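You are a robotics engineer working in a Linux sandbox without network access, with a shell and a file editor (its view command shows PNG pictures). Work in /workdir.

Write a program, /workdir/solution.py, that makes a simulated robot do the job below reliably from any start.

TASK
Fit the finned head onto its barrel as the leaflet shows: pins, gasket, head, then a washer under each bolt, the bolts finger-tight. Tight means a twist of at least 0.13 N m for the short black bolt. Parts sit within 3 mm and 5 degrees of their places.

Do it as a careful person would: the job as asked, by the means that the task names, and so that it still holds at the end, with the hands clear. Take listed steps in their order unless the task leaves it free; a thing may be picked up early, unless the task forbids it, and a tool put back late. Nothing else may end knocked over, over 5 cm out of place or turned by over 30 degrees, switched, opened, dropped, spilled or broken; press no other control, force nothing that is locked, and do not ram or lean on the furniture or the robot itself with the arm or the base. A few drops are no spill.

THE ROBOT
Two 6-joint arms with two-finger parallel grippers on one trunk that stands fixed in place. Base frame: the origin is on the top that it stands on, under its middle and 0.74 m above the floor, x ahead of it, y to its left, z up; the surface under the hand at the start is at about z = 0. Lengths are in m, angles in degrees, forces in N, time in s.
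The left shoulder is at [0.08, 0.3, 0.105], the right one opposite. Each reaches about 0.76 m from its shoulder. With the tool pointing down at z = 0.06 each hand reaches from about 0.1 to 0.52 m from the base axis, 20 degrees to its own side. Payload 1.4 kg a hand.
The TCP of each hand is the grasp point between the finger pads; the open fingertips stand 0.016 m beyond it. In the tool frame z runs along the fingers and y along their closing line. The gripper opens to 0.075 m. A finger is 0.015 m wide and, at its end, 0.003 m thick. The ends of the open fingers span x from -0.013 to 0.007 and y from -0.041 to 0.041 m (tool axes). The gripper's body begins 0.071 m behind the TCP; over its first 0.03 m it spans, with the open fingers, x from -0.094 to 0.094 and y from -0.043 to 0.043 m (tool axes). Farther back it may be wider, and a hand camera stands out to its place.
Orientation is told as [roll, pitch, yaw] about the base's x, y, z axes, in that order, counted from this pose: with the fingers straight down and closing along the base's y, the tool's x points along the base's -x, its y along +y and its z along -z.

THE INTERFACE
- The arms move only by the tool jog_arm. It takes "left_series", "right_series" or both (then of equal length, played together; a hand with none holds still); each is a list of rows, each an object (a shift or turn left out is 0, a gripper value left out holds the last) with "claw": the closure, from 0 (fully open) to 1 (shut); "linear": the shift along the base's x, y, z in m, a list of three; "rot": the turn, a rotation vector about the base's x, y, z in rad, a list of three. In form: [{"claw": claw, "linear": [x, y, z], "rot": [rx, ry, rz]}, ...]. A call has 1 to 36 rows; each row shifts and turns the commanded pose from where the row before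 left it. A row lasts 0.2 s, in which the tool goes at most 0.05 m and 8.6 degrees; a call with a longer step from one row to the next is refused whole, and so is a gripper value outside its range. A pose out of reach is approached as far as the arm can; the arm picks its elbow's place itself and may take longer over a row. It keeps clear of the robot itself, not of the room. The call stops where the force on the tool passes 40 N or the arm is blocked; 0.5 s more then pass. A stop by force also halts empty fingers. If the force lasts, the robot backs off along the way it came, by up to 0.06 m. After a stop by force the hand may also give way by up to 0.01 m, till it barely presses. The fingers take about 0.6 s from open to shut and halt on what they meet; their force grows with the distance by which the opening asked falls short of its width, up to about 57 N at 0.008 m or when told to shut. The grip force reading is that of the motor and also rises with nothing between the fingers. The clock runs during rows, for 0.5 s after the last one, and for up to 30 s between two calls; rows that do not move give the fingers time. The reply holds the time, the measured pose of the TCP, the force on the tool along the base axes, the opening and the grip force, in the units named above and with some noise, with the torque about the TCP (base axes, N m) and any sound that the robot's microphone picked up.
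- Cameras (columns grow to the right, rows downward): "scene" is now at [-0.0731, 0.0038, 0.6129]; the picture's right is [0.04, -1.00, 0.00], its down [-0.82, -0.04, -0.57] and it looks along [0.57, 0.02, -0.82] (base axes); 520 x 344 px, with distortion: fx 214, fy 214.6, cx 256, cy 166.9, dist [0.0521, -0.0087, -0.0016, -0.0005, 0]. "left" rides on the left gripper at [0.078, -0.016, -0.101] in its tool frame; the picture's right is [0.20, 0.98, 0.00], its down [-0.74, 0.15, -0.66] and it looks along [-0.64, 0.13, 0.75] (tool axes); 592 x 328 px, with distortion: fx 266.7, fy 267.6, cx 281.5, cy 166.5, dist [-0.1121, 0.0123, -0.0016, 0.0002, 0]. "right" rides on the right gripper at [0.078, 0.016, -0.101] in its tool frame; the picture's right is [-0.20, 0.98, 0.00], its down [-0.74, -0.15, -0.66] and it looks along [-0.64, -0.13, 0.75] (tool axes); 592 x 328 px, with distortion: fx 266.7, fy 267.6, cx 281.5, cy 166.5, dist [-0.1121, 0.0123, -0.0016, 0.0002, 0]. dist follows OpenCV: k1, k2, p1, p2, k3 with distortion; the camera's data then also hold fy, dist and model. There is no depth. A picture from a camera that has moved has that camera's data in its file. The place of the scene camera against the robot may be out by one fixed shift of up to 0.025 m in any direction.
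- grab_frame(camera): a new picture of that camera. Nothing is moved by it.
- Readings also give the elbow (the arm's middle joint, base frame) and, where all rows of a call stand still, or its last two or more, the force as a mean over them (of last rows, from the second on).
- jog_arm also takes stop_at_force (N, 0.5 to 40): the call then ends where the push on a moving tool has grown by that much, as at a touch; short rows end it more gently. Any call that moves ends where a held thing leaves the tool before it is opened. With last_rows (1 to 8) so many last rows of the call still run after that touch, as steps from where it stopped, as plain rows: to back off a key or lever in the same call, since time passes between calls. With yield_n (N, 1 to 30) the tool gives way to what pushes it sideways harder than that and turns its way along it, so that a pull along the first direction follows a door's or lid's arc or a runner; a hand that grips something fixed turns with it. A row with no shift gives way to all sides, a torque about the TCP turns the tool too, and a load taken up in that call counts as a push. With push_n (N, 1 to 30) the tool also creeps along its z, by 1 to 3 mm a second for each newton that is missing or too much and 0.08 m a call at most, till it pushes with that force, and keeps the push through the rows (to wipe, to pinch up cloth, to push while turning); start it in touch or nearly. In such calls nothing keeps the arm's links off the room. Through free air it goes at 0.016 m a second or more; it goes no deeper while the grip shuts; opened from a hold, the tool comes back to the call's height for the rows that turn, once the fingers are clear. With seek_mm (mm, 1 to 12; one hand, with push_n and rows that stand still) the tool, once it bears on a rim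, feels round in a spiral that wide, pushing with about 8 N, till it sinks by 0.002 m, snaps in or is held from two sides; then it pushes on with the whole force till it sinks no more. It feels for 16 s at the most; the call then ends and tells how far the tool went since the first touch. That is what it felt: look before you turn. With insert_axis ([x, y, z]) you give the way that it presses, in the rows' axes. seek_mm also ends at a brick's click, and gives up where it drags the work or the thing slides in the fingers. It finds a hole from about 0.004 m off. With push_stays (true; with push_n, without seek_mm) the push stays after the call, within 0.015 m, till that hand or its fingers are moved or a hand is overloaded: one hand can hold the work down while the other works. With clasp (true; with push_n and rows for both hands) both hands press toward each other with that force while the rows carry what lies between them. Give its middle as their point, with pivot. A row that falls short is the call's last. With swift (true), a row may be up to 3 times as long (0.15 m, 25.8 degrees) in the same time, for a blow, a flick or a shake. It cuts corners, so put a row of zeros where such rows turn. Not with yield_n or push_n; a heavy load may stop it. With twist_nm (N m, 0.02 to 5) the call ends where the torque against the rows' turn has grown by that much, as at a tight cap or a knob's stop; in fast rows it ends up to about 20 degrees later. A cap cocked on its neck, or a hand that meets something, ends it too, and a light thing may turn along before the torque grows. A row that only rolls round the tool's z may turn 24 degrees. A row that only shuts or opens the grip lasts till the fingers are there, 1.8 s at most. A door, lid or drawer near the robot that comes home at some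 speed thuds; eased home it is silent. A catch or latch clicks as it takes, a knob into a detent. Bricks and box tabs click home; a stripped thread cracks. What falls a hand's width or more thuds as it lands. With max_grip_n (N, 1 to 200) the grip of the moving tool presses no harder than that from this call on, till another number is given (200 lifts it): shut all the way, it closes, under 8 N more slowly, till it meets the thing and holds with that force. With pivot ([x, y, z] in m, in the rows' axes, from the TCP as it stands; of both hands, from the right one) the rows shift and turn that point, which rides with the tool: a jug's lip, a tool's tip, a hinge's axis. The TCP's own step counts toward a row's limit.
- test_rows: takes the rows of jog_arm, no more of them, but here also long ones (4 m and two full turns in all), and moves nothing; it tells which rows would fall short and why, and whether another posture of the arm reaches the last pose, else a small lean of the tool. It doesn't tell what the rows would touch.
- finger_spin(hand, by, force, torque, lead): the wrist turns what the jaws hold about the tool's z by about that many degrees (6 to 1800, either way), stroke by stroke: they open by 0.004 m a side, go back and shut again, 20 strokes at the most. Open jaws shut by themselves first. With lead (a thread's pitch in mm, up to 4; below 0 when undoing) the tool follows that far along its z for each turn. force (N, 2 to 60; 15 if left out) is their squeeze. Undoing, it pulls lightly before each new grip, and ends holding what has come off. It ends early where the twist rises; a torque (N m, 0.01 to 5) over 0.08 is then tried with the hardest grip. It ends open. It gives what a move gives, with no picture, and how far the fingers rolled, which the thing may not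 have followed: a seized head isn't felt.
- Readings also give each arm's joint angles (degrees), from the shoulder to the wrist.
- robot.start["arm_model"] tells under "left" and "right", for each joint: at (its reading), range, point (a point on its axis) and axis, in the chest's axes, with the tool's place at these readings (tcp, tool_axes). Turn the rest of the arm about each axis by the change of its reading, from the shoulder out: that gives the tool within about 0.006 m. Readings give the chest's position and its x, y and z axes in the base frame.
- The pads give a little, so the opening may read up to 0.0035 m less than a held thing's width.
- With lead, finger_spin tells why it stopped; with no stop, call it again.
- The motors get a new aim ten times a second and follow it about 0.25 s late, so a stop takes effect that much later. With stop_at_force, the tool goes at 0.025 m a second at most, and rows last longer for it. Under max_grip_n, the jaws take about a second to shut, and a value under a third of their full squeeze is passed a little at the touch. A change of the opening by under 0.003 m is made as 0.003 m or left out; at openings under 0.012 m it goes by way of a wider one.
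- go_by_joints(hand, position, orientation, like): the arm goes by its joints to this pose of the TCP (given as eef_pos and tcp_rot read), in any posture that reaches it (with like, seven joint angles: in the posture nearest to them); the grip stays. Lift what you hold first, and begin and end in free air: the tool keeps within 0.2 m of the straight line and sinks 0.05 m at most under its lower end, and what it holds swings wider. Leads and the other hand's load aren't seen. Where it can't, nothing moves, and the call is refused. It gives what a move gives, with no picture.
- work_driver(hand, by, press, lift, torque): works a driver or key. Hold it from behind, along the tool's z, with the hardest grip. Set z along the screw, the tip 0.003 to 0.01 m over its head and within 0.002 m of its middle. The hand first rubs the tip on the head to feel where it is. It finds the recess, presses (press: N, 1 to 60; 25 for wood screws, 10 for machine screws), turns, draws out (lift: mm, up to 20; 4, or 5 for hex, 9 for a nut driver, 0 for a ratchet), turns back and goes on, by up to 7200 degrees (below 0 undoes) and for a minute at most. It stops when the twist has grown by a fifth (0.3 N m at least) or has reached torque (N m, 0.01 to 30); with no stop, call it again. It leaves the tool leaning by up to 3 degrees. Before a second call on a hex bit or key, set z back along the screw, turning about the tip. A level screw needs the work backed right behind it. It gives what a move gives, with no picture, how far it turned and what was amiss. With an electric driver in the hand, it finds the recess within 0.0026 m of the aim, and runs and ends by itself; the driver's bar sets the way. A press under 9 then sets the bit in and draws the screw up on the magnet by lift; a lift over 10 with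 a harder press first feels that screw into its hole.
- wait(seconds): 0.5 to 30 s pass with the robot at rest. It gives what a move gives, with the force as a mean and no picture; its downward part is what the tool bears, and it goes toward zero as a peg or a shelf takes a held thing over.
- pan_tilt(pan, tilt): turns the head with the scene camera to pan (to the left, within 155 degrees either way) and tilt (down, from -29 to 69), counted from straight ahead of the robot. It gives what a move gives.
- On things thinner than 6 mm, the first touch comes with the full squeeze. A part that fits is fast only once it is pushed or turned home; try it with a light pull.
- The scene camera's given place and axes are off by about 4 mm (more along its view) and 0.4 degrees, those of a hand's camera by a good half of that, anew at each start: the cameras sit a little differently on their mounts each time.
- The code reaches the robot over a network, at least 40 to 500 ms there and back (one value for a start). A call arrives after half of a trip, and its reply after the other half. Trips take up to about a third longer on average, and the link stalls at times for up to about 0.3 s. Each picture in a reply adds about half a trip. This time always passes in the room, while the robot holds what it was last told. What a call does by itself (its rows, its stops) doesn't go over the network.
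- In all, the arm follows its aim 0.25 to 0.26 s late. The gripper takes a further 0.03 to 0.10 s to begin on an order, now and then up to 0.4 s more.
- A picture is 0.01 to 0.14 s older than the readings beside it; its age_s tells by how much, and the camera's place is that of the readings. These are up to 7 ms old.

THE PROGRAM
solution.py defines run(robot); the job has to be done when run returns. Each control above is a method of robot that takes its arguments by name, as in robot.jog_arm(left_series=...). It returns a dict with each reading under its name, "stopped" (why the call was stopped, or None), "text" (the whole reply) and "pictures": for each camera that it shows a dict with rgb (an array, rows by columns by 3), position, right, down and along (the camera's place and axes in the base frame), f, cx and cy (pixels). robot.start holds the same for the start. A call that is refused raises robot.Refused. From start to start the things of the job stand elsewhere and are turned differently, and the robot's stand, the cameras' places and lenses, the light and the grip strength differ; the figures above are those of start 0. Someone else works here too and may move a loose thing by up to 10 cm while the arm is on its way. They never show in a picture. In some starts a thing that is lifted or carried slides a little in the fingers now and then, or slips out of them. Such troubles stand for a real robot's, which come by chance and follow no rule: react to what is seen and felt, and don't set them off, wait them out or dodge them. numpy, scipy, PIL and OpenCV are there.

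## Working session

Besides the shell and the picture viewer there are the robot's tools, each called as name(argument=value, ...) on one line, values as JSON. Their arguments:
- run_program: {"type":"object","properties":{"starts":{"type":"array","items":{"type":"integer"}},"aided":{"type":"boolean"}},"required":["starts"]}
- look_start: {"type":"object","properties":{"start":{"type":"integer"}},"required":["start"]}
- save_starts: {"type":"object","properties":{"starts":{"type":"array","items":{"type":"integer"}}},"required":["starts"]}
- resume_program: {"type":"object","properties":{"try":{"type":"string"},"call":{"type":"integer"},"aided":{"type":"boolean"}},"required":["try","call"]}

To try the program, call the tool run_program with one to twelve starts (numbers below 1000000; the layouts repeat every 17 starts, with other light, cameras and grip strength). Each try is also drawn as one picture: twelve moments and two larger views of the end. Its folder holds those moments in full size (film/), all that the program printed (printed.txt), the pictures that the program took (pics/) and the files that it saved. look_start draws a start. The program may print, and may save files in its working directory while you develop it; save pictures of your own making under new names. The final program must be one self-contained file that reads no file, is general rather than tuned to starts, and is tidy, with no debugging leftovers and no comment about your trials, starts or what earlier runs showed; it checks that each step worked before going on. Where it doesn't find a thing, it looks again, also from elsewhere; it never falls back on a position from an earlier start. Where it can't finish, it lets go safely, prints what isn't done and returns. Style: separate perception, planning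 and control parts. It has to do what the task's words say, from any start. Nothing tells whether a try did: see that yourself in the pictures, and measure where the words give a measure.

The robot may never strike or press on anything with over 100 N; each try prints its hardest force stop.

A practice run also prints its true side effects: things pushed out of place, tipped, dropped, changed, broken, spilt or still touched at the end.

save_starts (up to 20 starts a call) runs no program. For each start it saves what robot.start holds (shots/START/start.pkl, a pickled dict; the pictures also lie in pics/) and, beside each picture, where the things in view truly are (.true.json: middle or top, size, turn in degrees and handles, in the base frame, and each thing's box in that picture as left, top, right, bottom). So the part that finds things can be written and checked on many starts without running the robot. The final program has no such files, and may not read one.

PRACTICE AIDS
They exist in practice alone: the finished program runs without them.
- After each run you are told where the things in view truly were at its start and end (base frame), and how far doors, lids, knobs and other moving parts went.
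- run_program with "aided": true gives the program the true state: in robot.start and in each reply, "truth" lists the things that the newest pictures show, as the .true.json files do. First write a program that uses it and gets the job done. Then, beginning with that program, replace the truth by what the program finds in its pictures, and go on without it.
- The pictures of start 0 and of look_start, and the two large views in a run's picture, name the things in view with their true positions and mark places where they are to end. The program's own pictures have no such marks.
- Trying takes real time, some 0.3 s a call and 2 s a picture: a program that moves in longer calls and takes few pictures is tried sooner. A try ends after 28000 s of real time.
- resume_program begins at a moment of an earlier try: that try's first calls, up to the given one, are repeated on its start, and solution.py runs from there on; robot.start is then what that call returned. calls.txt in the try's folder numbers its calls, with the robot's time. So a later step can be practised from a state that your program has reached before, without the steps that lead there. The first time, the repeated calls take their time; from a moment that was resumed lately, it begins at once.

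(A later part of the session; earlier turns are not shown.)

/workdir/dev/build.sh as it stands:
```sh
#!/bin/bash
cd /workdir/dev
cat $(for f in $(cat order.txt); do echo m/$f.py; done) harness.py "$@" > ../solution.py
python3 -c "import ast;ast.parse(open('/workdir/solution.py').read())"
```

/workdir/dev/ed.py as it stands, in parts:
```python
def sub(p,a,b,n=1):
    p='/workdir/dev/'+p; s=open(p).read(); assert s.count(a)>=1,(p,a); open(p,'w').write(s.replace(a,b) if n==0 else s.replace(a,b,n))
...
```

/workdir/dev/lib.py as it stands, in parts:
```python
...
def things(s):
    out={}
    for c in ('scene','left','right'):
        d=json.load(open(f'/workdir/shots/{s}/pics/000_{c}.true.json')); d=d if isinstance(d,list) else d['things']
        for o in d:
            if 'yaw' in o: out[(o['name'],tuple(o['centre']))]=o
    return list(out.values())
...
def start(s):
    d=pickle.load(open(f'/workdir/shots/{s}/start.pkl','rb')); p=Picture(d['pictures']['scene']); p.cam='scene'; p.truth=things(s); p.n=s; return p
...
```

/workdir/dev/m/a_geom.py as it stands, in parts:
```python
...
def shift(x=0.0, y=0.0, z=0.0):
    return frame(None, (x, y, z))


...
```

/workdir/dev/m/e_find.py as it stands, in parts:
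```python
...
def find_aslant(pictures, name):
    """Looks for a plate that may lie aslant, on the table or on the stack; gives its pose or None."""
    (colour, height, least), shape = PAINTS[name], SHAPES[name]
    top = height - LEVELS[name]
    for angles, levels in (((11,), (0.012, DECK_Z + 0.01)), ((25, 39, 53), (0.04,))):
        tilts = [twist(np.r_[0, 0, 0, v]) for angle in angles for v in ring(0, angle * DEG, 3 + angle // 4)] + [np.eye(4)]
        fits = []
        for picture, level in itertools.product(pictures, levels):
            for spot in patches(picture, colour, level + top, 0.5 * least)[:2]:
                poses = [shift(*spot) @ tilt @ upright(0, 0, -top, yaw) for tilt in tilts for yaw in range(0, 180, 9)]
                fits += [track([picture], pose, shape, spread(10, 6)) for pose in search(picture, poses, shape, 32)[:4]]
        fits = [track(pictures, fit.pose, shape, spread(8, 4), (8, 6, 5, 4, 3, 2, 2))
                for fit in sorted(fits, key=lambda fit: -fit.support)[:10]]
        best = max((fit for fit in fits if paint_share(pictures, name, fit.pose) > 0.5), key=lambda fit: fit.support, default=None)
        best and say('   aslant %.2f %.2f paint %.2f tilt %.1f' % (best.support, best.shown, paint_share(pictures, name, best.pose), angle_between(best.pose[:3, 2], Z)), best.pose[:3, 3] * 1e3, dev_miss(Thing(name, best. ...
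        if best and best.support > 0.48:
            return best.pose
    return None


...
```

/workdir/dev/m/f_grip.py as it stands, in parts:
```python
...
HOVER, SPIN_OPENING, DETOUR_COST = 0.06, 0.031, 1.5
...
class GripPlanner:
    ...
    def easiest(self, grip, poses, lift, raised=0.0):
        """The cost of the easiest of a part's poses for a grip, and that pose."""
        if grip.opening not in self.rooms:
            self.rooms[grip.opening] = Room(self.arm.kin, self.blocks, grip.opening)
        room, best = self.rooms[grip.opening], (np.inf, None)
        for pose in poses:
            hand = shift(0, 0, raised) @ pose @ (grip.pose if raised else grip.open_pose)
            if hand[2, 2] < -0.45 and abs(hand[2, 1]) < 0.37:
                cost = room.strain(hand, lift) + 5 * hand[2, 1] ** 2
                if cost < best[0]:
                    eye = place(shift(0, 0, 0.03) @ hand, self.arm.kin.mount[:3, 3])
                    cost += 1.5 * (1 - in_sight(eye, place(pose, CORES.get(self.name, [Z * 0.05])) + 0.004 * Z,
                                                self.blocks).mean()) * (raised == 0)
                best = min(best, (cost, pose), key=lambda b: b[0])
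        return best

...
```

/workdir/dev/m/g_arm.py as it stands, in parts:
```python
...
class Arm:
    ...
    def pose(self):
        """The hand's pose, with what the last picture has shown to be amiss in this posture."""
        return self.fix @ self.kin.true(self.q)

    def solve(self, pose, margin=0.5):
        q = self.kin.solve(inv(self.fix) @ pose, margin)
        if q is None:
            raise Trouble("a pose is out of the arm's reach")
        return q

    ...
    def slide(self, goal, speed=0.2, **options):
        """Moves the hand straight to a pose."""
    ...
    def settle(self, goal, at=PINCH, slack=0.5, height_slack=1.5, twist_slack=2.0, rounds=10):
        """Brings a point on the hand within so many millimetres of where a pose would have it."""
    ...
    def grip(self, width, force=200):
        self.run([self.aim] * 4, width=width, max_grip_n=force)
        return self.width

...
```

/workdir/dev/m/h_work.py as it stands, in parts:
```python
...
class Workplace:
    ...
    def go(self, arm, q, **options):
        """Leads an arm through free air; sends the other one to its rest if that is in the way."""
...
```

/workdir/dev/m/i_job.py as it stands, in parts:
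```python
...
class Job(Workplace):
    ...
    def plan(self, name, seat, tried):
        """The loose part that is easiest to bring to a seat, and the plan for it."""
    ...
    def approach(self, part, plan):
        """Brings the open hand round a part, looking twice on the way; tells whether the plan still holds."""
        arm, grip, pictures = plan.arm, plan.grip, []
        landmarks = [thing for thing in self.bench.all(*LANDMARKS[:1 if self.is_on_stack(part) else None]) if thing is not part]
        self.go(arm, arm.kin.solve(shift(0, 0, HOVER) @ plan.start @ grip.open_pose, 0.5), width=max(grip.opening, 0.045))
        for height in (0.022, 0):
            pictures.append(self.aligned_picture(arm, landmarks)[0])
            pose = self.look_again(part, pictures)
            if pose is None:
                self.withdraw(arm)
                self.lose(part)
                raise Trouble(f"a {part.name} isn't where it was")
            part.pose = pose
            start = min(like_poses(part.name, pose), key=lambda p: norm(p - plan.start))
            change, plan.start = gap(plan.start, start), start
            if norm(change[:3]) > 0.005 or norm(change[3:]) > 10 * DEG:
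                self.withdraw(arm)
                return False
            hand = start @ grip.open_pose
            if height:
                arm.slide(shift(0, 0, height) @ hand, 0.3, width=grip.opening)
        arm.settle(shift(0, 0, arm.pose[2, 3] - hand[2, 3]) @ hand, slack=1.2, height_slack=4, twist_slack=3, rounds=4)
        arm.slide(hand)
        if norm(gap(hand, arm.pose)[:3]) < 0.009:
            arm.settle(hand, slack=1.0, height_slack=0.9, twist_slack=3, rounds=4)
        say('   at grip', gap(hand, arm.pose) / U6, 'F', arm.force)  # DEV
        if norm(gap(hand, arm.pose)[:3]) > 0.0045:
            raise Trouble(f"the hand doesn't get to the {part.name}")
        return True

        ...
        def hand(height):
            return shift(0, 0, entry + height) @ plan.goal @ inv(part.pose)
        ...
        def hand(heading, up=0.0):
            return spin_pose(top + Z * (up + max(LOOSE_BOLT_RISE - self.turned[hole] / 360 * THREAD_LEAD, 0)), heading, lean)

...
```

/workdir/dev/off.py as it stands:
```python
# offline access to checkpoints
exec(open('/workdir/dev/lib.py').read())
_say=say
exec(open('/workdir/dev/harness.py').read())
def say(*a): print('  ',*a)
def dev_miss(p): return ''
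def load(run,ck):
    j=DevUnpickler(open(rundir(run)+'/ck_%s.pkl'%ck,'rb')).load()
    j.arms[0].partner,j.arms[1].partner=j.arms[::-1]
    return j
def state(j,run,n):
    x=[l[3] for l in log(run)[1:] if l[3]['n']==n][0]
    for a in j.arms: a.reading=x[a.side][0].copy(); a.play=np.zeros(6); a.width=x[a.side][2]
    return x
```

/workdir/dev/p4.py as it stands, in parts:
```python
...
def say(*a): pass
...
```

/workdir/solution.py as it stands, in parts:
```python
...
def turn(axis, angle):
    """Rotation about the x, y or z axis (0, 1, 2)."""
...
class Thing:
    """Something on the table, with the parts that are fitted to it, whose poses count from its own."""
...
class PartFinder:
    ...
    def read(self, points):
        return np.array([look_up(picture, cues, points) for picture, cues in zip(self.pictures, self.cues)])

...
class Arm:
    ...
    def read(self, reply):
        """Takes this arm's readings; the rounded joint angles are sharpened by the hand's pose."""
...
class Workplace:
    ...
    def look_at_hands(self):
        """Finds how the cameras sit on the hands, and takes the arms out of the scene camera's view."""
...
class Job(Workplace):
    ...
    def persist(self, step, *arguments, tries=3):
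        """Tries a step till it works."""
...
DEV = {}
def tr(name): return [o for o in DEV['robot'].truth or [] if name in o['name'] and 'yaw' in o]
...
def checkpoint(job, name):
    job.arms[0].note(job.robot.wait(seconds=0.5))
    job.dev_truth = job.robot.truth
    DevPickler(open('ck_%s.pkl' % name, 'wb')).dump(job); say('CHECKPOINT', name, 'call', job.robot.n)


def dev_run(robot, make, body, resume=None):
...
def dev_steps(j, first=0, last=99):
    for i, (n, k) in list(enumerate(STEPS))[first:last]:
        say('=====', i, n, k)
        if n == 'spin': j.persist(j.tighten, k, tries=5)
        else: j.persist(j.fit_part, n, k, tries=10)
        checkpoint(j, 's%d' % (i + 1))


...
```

```bash
cd /workdir/dev; python3 - <<'EOF'
from ed import *
sub('m/f_grip.py','''            if hand[2, 2] < -0.45 and abs(hand[2, 1]) < 0.37:''','''            if hand[2, 2] < -0.45 and abs(hand[2, 1]) < 0.37 or self.name == "gasket" and hand[2, 2] < -0.3:''',1)
sub('m/i_job.py','''        self.go(arm, arm.kin.solve(shift(0, 0, HOVER) @ plan.start @ grip.open_pose, 0.5), width=max(grip.opening, 0.045))''',
'''        back = plan.start[:3, 2] if part.name == "gasket" else Z     # a gasket may lean on something
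        self.go(arm, arm.kin.solve(shift(*HOVER * back) @ plan.start @ grip.open_pose, 0.5), width=max(grip.opening, 0.045))''',1)
sub('m/i_job.py','''arm.slide(shift(0, 0, height) @ hand, 0.3, width=grip.opening)''','''arm.slide(shift(*height * back) @ hand, 0.3, width=grip.opening)''',1)
sub('m/i_job.py','''        arm.settle(shift(0, 0, arm.pose[2, 3] - hand[2, 3]) @ hand, slack=1.2''','''        arm.settle(shift(*(arm.pose - hand)[:3, 3] @ back * back) @ hand, slack=1.2''',1)
sub('m/e_find.py','''((25, 39, 53), (0.04,))):''','''((25, 39, 53, 67), (0.045,))):''',1)
EOF
cat x11.py; cat m/e_calib.py; sed -n 125,244p m/b_parts.py
```

```text
def body(j):
    DEV['max_calls'] = 1150
    try:
        j.look_at_hands(); j.persist(j.survey); checkpoint(j, 's0'); dev_steps(j)
    except (Trouble, Failure) as e: say('GAVE UP', e)
    j.persist(j.clear_hands)


def run(robot): dev_run(robot, Job, body)


# ---------------------------------------------------------------- perception: calibration

CORNERS = box_corners((-0.05, 0.05), (-0.05, 0.05), [0])


class Calibration:
    """Fits the flaws of both arms and the places of large, level things to all sightings at once."""
    FREE = [0, 1, 2, 5]

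    def __init__(self, arms):
        self.arms = arms
        self.sightings, self.landmarks, self.mount_fits = [], [], []
        self.covariance = np.diag(np.tile(FLAW_SPREAD, len(arms)) ** 2)

    def see_fingers(self, kin, picture, width):
        """Finds how the camera sits on the hand from the outline of its fingers."""
        pose, hidden = picture.pose, picture.hidden
        picture.pose, picture.hidden = np.eye(4), np.zeros_like(hidden)
        outline = finger_outline(width)
        fit = track([picture], inv(kin.mount), lambda eye: outline, spread(3, 0.12), (12, 10, 8, 6, 4, 3, 2, 2),
                    inv(kin.nominal_mount))
        picture.pose, picture.hidden = pose, hidden
        if fit.score > 0.6:
            self.mount_fits.append((kin, untwist(inv(fit.pose @ kin.nominal_mount))))
            self.adjust()
        return fit.score > 0.6

    def count(self, kin=None, thing=None):
        return sum(kin in (None, s[0]) and thing in (None, s[2]) for s in self.sightings)

    def add(self, picture, thing, fit):
        """Takes in a sighting. One that doesn't agree with the earlier ones means that the thing has been moved."""
        noise = inv(fit.information + np.eye(6)) * 0.5 + np.diag(spread(0.35, 0.08) ** 2)
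        sighting = [picture.kin, picture.q, thing, inv(picture.pose) @ fit.pose, np.linalg.cholesky(inv(noise)).T]
        if thing in self.landmarks:
            rows, misses = self.equations(*sighting)
            surprise = misses @ np.linalg.solve(rows @ self.covariance @ rows.T + np.eye(6), misses)
            if surprise > 80 and np.abs(place(fit.pose, CORNERS) - place(thing.pose, CORNERS)).max() > 0.006:
                self.forget(thing)
                thing.pose = thing.first_pose = upright(*fit.pose[:2, 3], thing.pose[2, 3], yaw_of(fit.pose))
        self.sightings.append(sighting)
        self.adjust()
        picture.pose = picture.kin.true(picture.q) @ picture.kin.mount

    def forget(self, thing):
        """Leaves the sightings of a thing that has moved to a copy of it."""
        old = copy.copy(thing)
        self.landmarks = [old if t is thing else t for t in self.landmarks]
        for sighting in self.sightings:
            sighting[2] = old if sighting[2] is thing else sighting[2]

    def turn_round(self, thing):
        half = turn(2, 180)
        thing.pose, thing.first_pose = thing.pose @ half, thing.first_pose @ half
        thing.front_evidence *= -1
        for sighting in self.sightings:
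            if sighting[2] is thing:
                sighting[3:] = sighting[3] @ half, sighting[4] @ adjoint(half)
        self.adjust(1)

    def columns(self, kin):
        first = self.arms.index(kin) * len(FLAWS)
        return slice(first, first + len(FLAWS))

    @staticmethod
    def sensitivity(kin, q, pose):
        """The camera's pose, and how each flaw moves what it sees of a thing, in that thing's frame."""
        frames = kin.true_links(q)
        frames[-1] = frames[-1] @ kin.mount
        local = inv(pose)
        adjoints = np.array([adjoint(local @ f) for f in frames])
        return frames[-1], -adjoints[FLAW_LINK, :, FLAW_AXIS].T

    def equations(self, kin, q, thing, seen, whiten):
        flaw_count = len(self.arms) * len(FLAWS)
        rows = np.zeros((6, flaw_count + 4 * len(self.landmarks)))
        camera, rows[:, self.columns(kin)] = self.sensitivity(kin, q, thing.pose)
        rows[self.FREE, flaw_count + 4 * self.landmarks.index(thing) + np.arange(4)] = 1
        return whiten @ rows, whiten @ untwist(inv(camera @ seen) @ thing.pose)

    def adjust(self, rounds=2):
        landmarks = self.landmarks = list(dict.fromkeys(s[2] for s in self.sightings))
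        flaw_count = len(self.arms) * len(FLAWS)
        for _ in range(rounds):
            leeway = np.concatenate([FLAW_SPREAD] * len(self.arms) + [m.leeway for m in landmarks])
            drift = np.concatenate([kin.flaws - FLAW_MEAN for kin in self.arms]
                                   + [untwist(inv(m.first_pose) @ m.pose)[self.FREE] for m in landmarks])
            normal, slope = np.diag(leeway ** -2), drift * leeway ** -2
            for kin in self.arms:
                fits = [v for k, v in self.mount_fits if k is kin]
                if fits:
                    index = np.arange(len(leeway))[self.columns(kin)][FLAW_LINK == 6]
                    firmness = spread(0.25, 0.1) ** -2
                    normal[index, index] += firmness
                    slope[index] += firmness * (kin.flaws[FLAW_LINK == 6] - np.median(fits, 0))
            for sighting in self.sightings:
                rows, misses = self.equations(*sighting)
                weight = 1 / np.sqrt(1 + misses @ misses / 16)
                normal += weight * rows.T @ rows
                slope += weight * rows.T @ misses
            self.covariance = inv(normal)
            step = -self.covariance @ slope
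            for kin in self.arms:
                kin.set_flaws(kin.flaws + step[self.columns(kin)])
            for landmark, (x, y, z, yaw) in zip(landmarks, step[flaw_count:].reshape(-1, 4)):
                landmark.pose = landmark.pose @ upright(x, y, z, yaw / DEG)

    def gain(self, kin, q, landmark):
        """How much a look at a landmark from these joints would teach."""
        rows = self.sensitivity(kin, q, landmark.pose)[1] / spread(0.6, 0.2)[:, None]
        columns = self.columns(kin)
        known = [self.sensitivity(kin, s[1], s[2].pose)[1] for s in self.sightings if s[0] is kin and s[2] is landmark]
        if known:
            rows[self.FREE] -= (np.mean(known, 0) / spread(0.6, 0.2)[:, None])[self.FREE]
        return np.linalg.slogdet(np.eye(6) + rows @ self.covariance[columns, columns] @ rows.T)[1]
        return cls(pose, (radius, radius, norm(b - a) / 2 + 0.8 * radius), True)

    def corners(self):
        return place(self.pose, box_corners(*[(-h, h) for h in self.half]))

    def distance(self, points):
        local = np.abs(place(self.inverse, points))
        if self.is_round:
            local[..., 0], local[..., 1] = np.hypot(local[..., 0], local[..., 1]), 0
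        beyond = local - self.half
        return norm(np.maximum(beyond, 0), axis=-1) + np.minimum(beyond.max(-1), 0)

    def hides(self, eye, points):
        half = np.maximum(self.half - 0.0008, 0.0004)
        start = place(self.inverse, points)
        ray = place(self.inverse, eye) - start + 1e-12
        a, b = (-half - start) / ray, (half - start) / ray
        return np.maximum(np.minimum(a, b).max(-1), 0) < np.minimum(np.maximum(a, b).min(-1), 1)


def in_sight(eye, points, blocks):
    return ~np.any([np.zeros(np.shape(points)[:-1], bool)] + [block.hides(eye, points) for block in blocks], 0)


def view_of(lens, camera, points, blocks):
    """Which points a camera like that of a picture would show from a pose."""
    return lens.shows(lens.project(place(inv(camera), points))) & in_sight(camera[:3, 3], points, blocks)


class Thing:
    """Something on the table, with the parts that are fitted to it, whose poses count from its own."""

    def __init__(self, name, pose):
        self.name, self.pose, self.fitted = name, pose, []
        self.first_pose, self.leeway = pose, np.array([0.03, 0.03, 0.0003, 0.2])
        self.front_evidence = self.trust = 0.0

    @property
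    def middle(self):
        return place(self.pose, Z * BODIES[self.name][-1][3] / 2)

    def blocks(self, base=np.eye(4)):
        pose = base @ self.pose
        if self.name == "leaflet":
            rise = LEAFLET_TOP - LEAFLET_FOOT
            page = shift(0, *(LEAFLET_FOOT + rise / 2)[1:]) @ twist(np.r_[0, 0, 0, aligning(Z, rise)])
            return [Block(pose @ page @ shift(0, 0.04, -0.006), (LEAFLET_TOP[0] + 0.003, 0.043, norm(rise) / 2 + 0.009))]
        return ([Block.on(pose, *body) for body in BODIES[self.name]]
                + [block for part in self.fitted for block in part.blocks(pose)])

    def outline(self, eye):
        """The edges of the thing, or of the uppermost plate on it, that the small parts on it leave to be seen."""
        plates = [Thing(self.name, np.eye(4))] + [part for part in self.fitted if part.name in ("gasket", "head")]
        top = plates[-1]
        outline = carried(top.pose, SHAPES[top.name](place(inv(top.pose), eye)))
        return unhidden(outline, eye, [(*part.pose[:2, 3], low + part.pose[2, 3] - 0.001, high + part.pose[2, 3], radius)
                                       for part in self.fitted if part not in plates
                                       for _, _, low, high, radius in BODIES[part.name]])


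class Bench:
    """All that is known to be on the table."""

    def __init__(self):
        self.things, self.disproved = [], []

    def __getitem__(self, name):
        return self.all(name)[0]

    def all(self, *names):
        return [thing for thing in self.things if thing.name in names]

    def known(self, name):
        """The parts of a kind whose places are known, be they loose or fitted."""
        barrel = self["barrel"]
        return self.all(name) + [Thing(name, barrel.pose @ part.pose) for part in barrel.fitted if part.name == name]

    @contextlib.contextmanager
    def supposing(self, thing):
        """For a while, counts on a thing that may be there."""
        self.things.append(thing)
        try:
            yield
        finally:
            self.things.remove(thing)

    def is_over_stack(self, point):
        return np.all(np.abs(place(inv(self["barrel"].pose), point)[:2]) < (0.065, 0.06))

    def blocks(self, but=()):
        return [block for thing in self.things if thing not in but for block in thing.blocks()]

    def shape(self, thing):
        """A thing's shape without the edges that other things hide."""
        pose, others = thing.pose, self.blocks([thing])
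        others = [block for block in others if block.distance(pose[:3, 3]) < 0.25]

        def outline(eye):
            edges = thing.outline(eye)
            shown = in_sight(place(pose, eye), place(pose, edges[:, :3]), others)
            return edges[shown] if shown.sum() > 8 else edges
        return outline

    def register(self, picture, things, leeway):
        """The correction of a picture's pose by which it shows things where they are known to be, or None."""
        eye = picture.pose[:3, 3]
        edges = np.vstack([carried(t.pose, self.shape(t)(place(inv(t.pose), eye))) for t in things])
        edges = edges[picture.shows(picture.pixels(edges[:, :3])) & (norm(edges[:, :3] - eye, axis=1) < eye[2] + 0.3)]
        if len(edges) < 30:
            return None
        middle = shift(*edges[:, :3].mean(0))
        edges = carried(inv(middle), edges)
        fit = track([picture], middle, lambda eye: edges, leeway, (5, 4, 3, 2, 2))
        if fit.score < 0.75:
            slid = search(picture, [middle], lambda eye: edges, 16)[0]
            slid = middle @ shift(*place(inv(middle), slid[:3, 3]))
            fit = max(fit, track([picture], slid, lambda eye: edges, 2 * leeway, (5, 4, 3, 2, 2), middle),
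                      key=lambda f: f.score)
        (fit.score < 0.66 or norm((middle - fit.pose)[:3, 3]) > 0.003) and say('   register', len(things), len(edges), 'score %.2f' % fit.score, untwist(inv(middle) @ fit.pose) / U6)  # DEV
        return middle @ inv(fit.pose) if fit.score > 0.55 else None
```

```bash
cd /workdir/dev; cat > x17.py <<'EOF'


def body(j):
    DEV['max_calls'] = 1150
    DEV['rng'] = np.random.default_rng(int(j.robot.start['left_eef_pos'][2] * 1e4 + j.robot.start['right_eef_pos'][2] * 1e8))
    at = np.array(tr('barrel')[0]['centre'][:2])
    def isat(x, y): return norm(at - (x, y)) < 0.002
    if isat(0.218, 0.115) or isat(0.308, 0.069): DEV['drops'] = ['gasket']; DEV['allow'] = 7
    split = 1 if isat(0.321, 0.064) else 3 if isat(0.34, 0.033) else 0
    try:
        j.look_at_hands(); j.persist(j.survey); checkpoint(j, 's0')
        if split:
            dev_steps(j, 0, split); DEV['allow'] = 8
            old = j.bench['barrel']; new = Thing('barrel', shift(-0.02, 0.035) @ old.pose @ turn(2, 12)); new.fitted = old.fitted; new.front_evidence = old.front_evidence
            j.bench.things[j.bench.things.index(old)] = new; j.posts = {}; say('INJECT barrel moved')
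        dev_steps(j, split)
    except (Trouble, Failure) as e: say('GAVE UP', e)
    j.persist(j.clear_hands)


def run(robot): dev_run(robot, Job, body)
EOF
./build.sh x17.py; python3 -c "import ast;ast.parse(open('../solution.py').read())"; cp -r m m_050; OMP_NUM_THREADS=1 timeout 300 python3 p4.py 6 3 2>&1 | tail -5
```

```text
6 | P l0.1 l0.1 | G l0.7 | H r0.5 | W r1.1 r1.4 r1.0 r1.1 | B r0.4 r0.6 r2.7s>r0.9 r8.0s>r0.9 | S r27 l13 l20 r20 65s/13s
3 | P l0.4 l0.1 | G l0.4 | H r1.0(blind) | W r1.3 r1.1 l1.7 r2.3 | B r1.7 r2.7s>r1.1 r3.1s>r1.0 r3.9s>r1.1(blind) | S l13 l13 l13 l20 102s/25s
```

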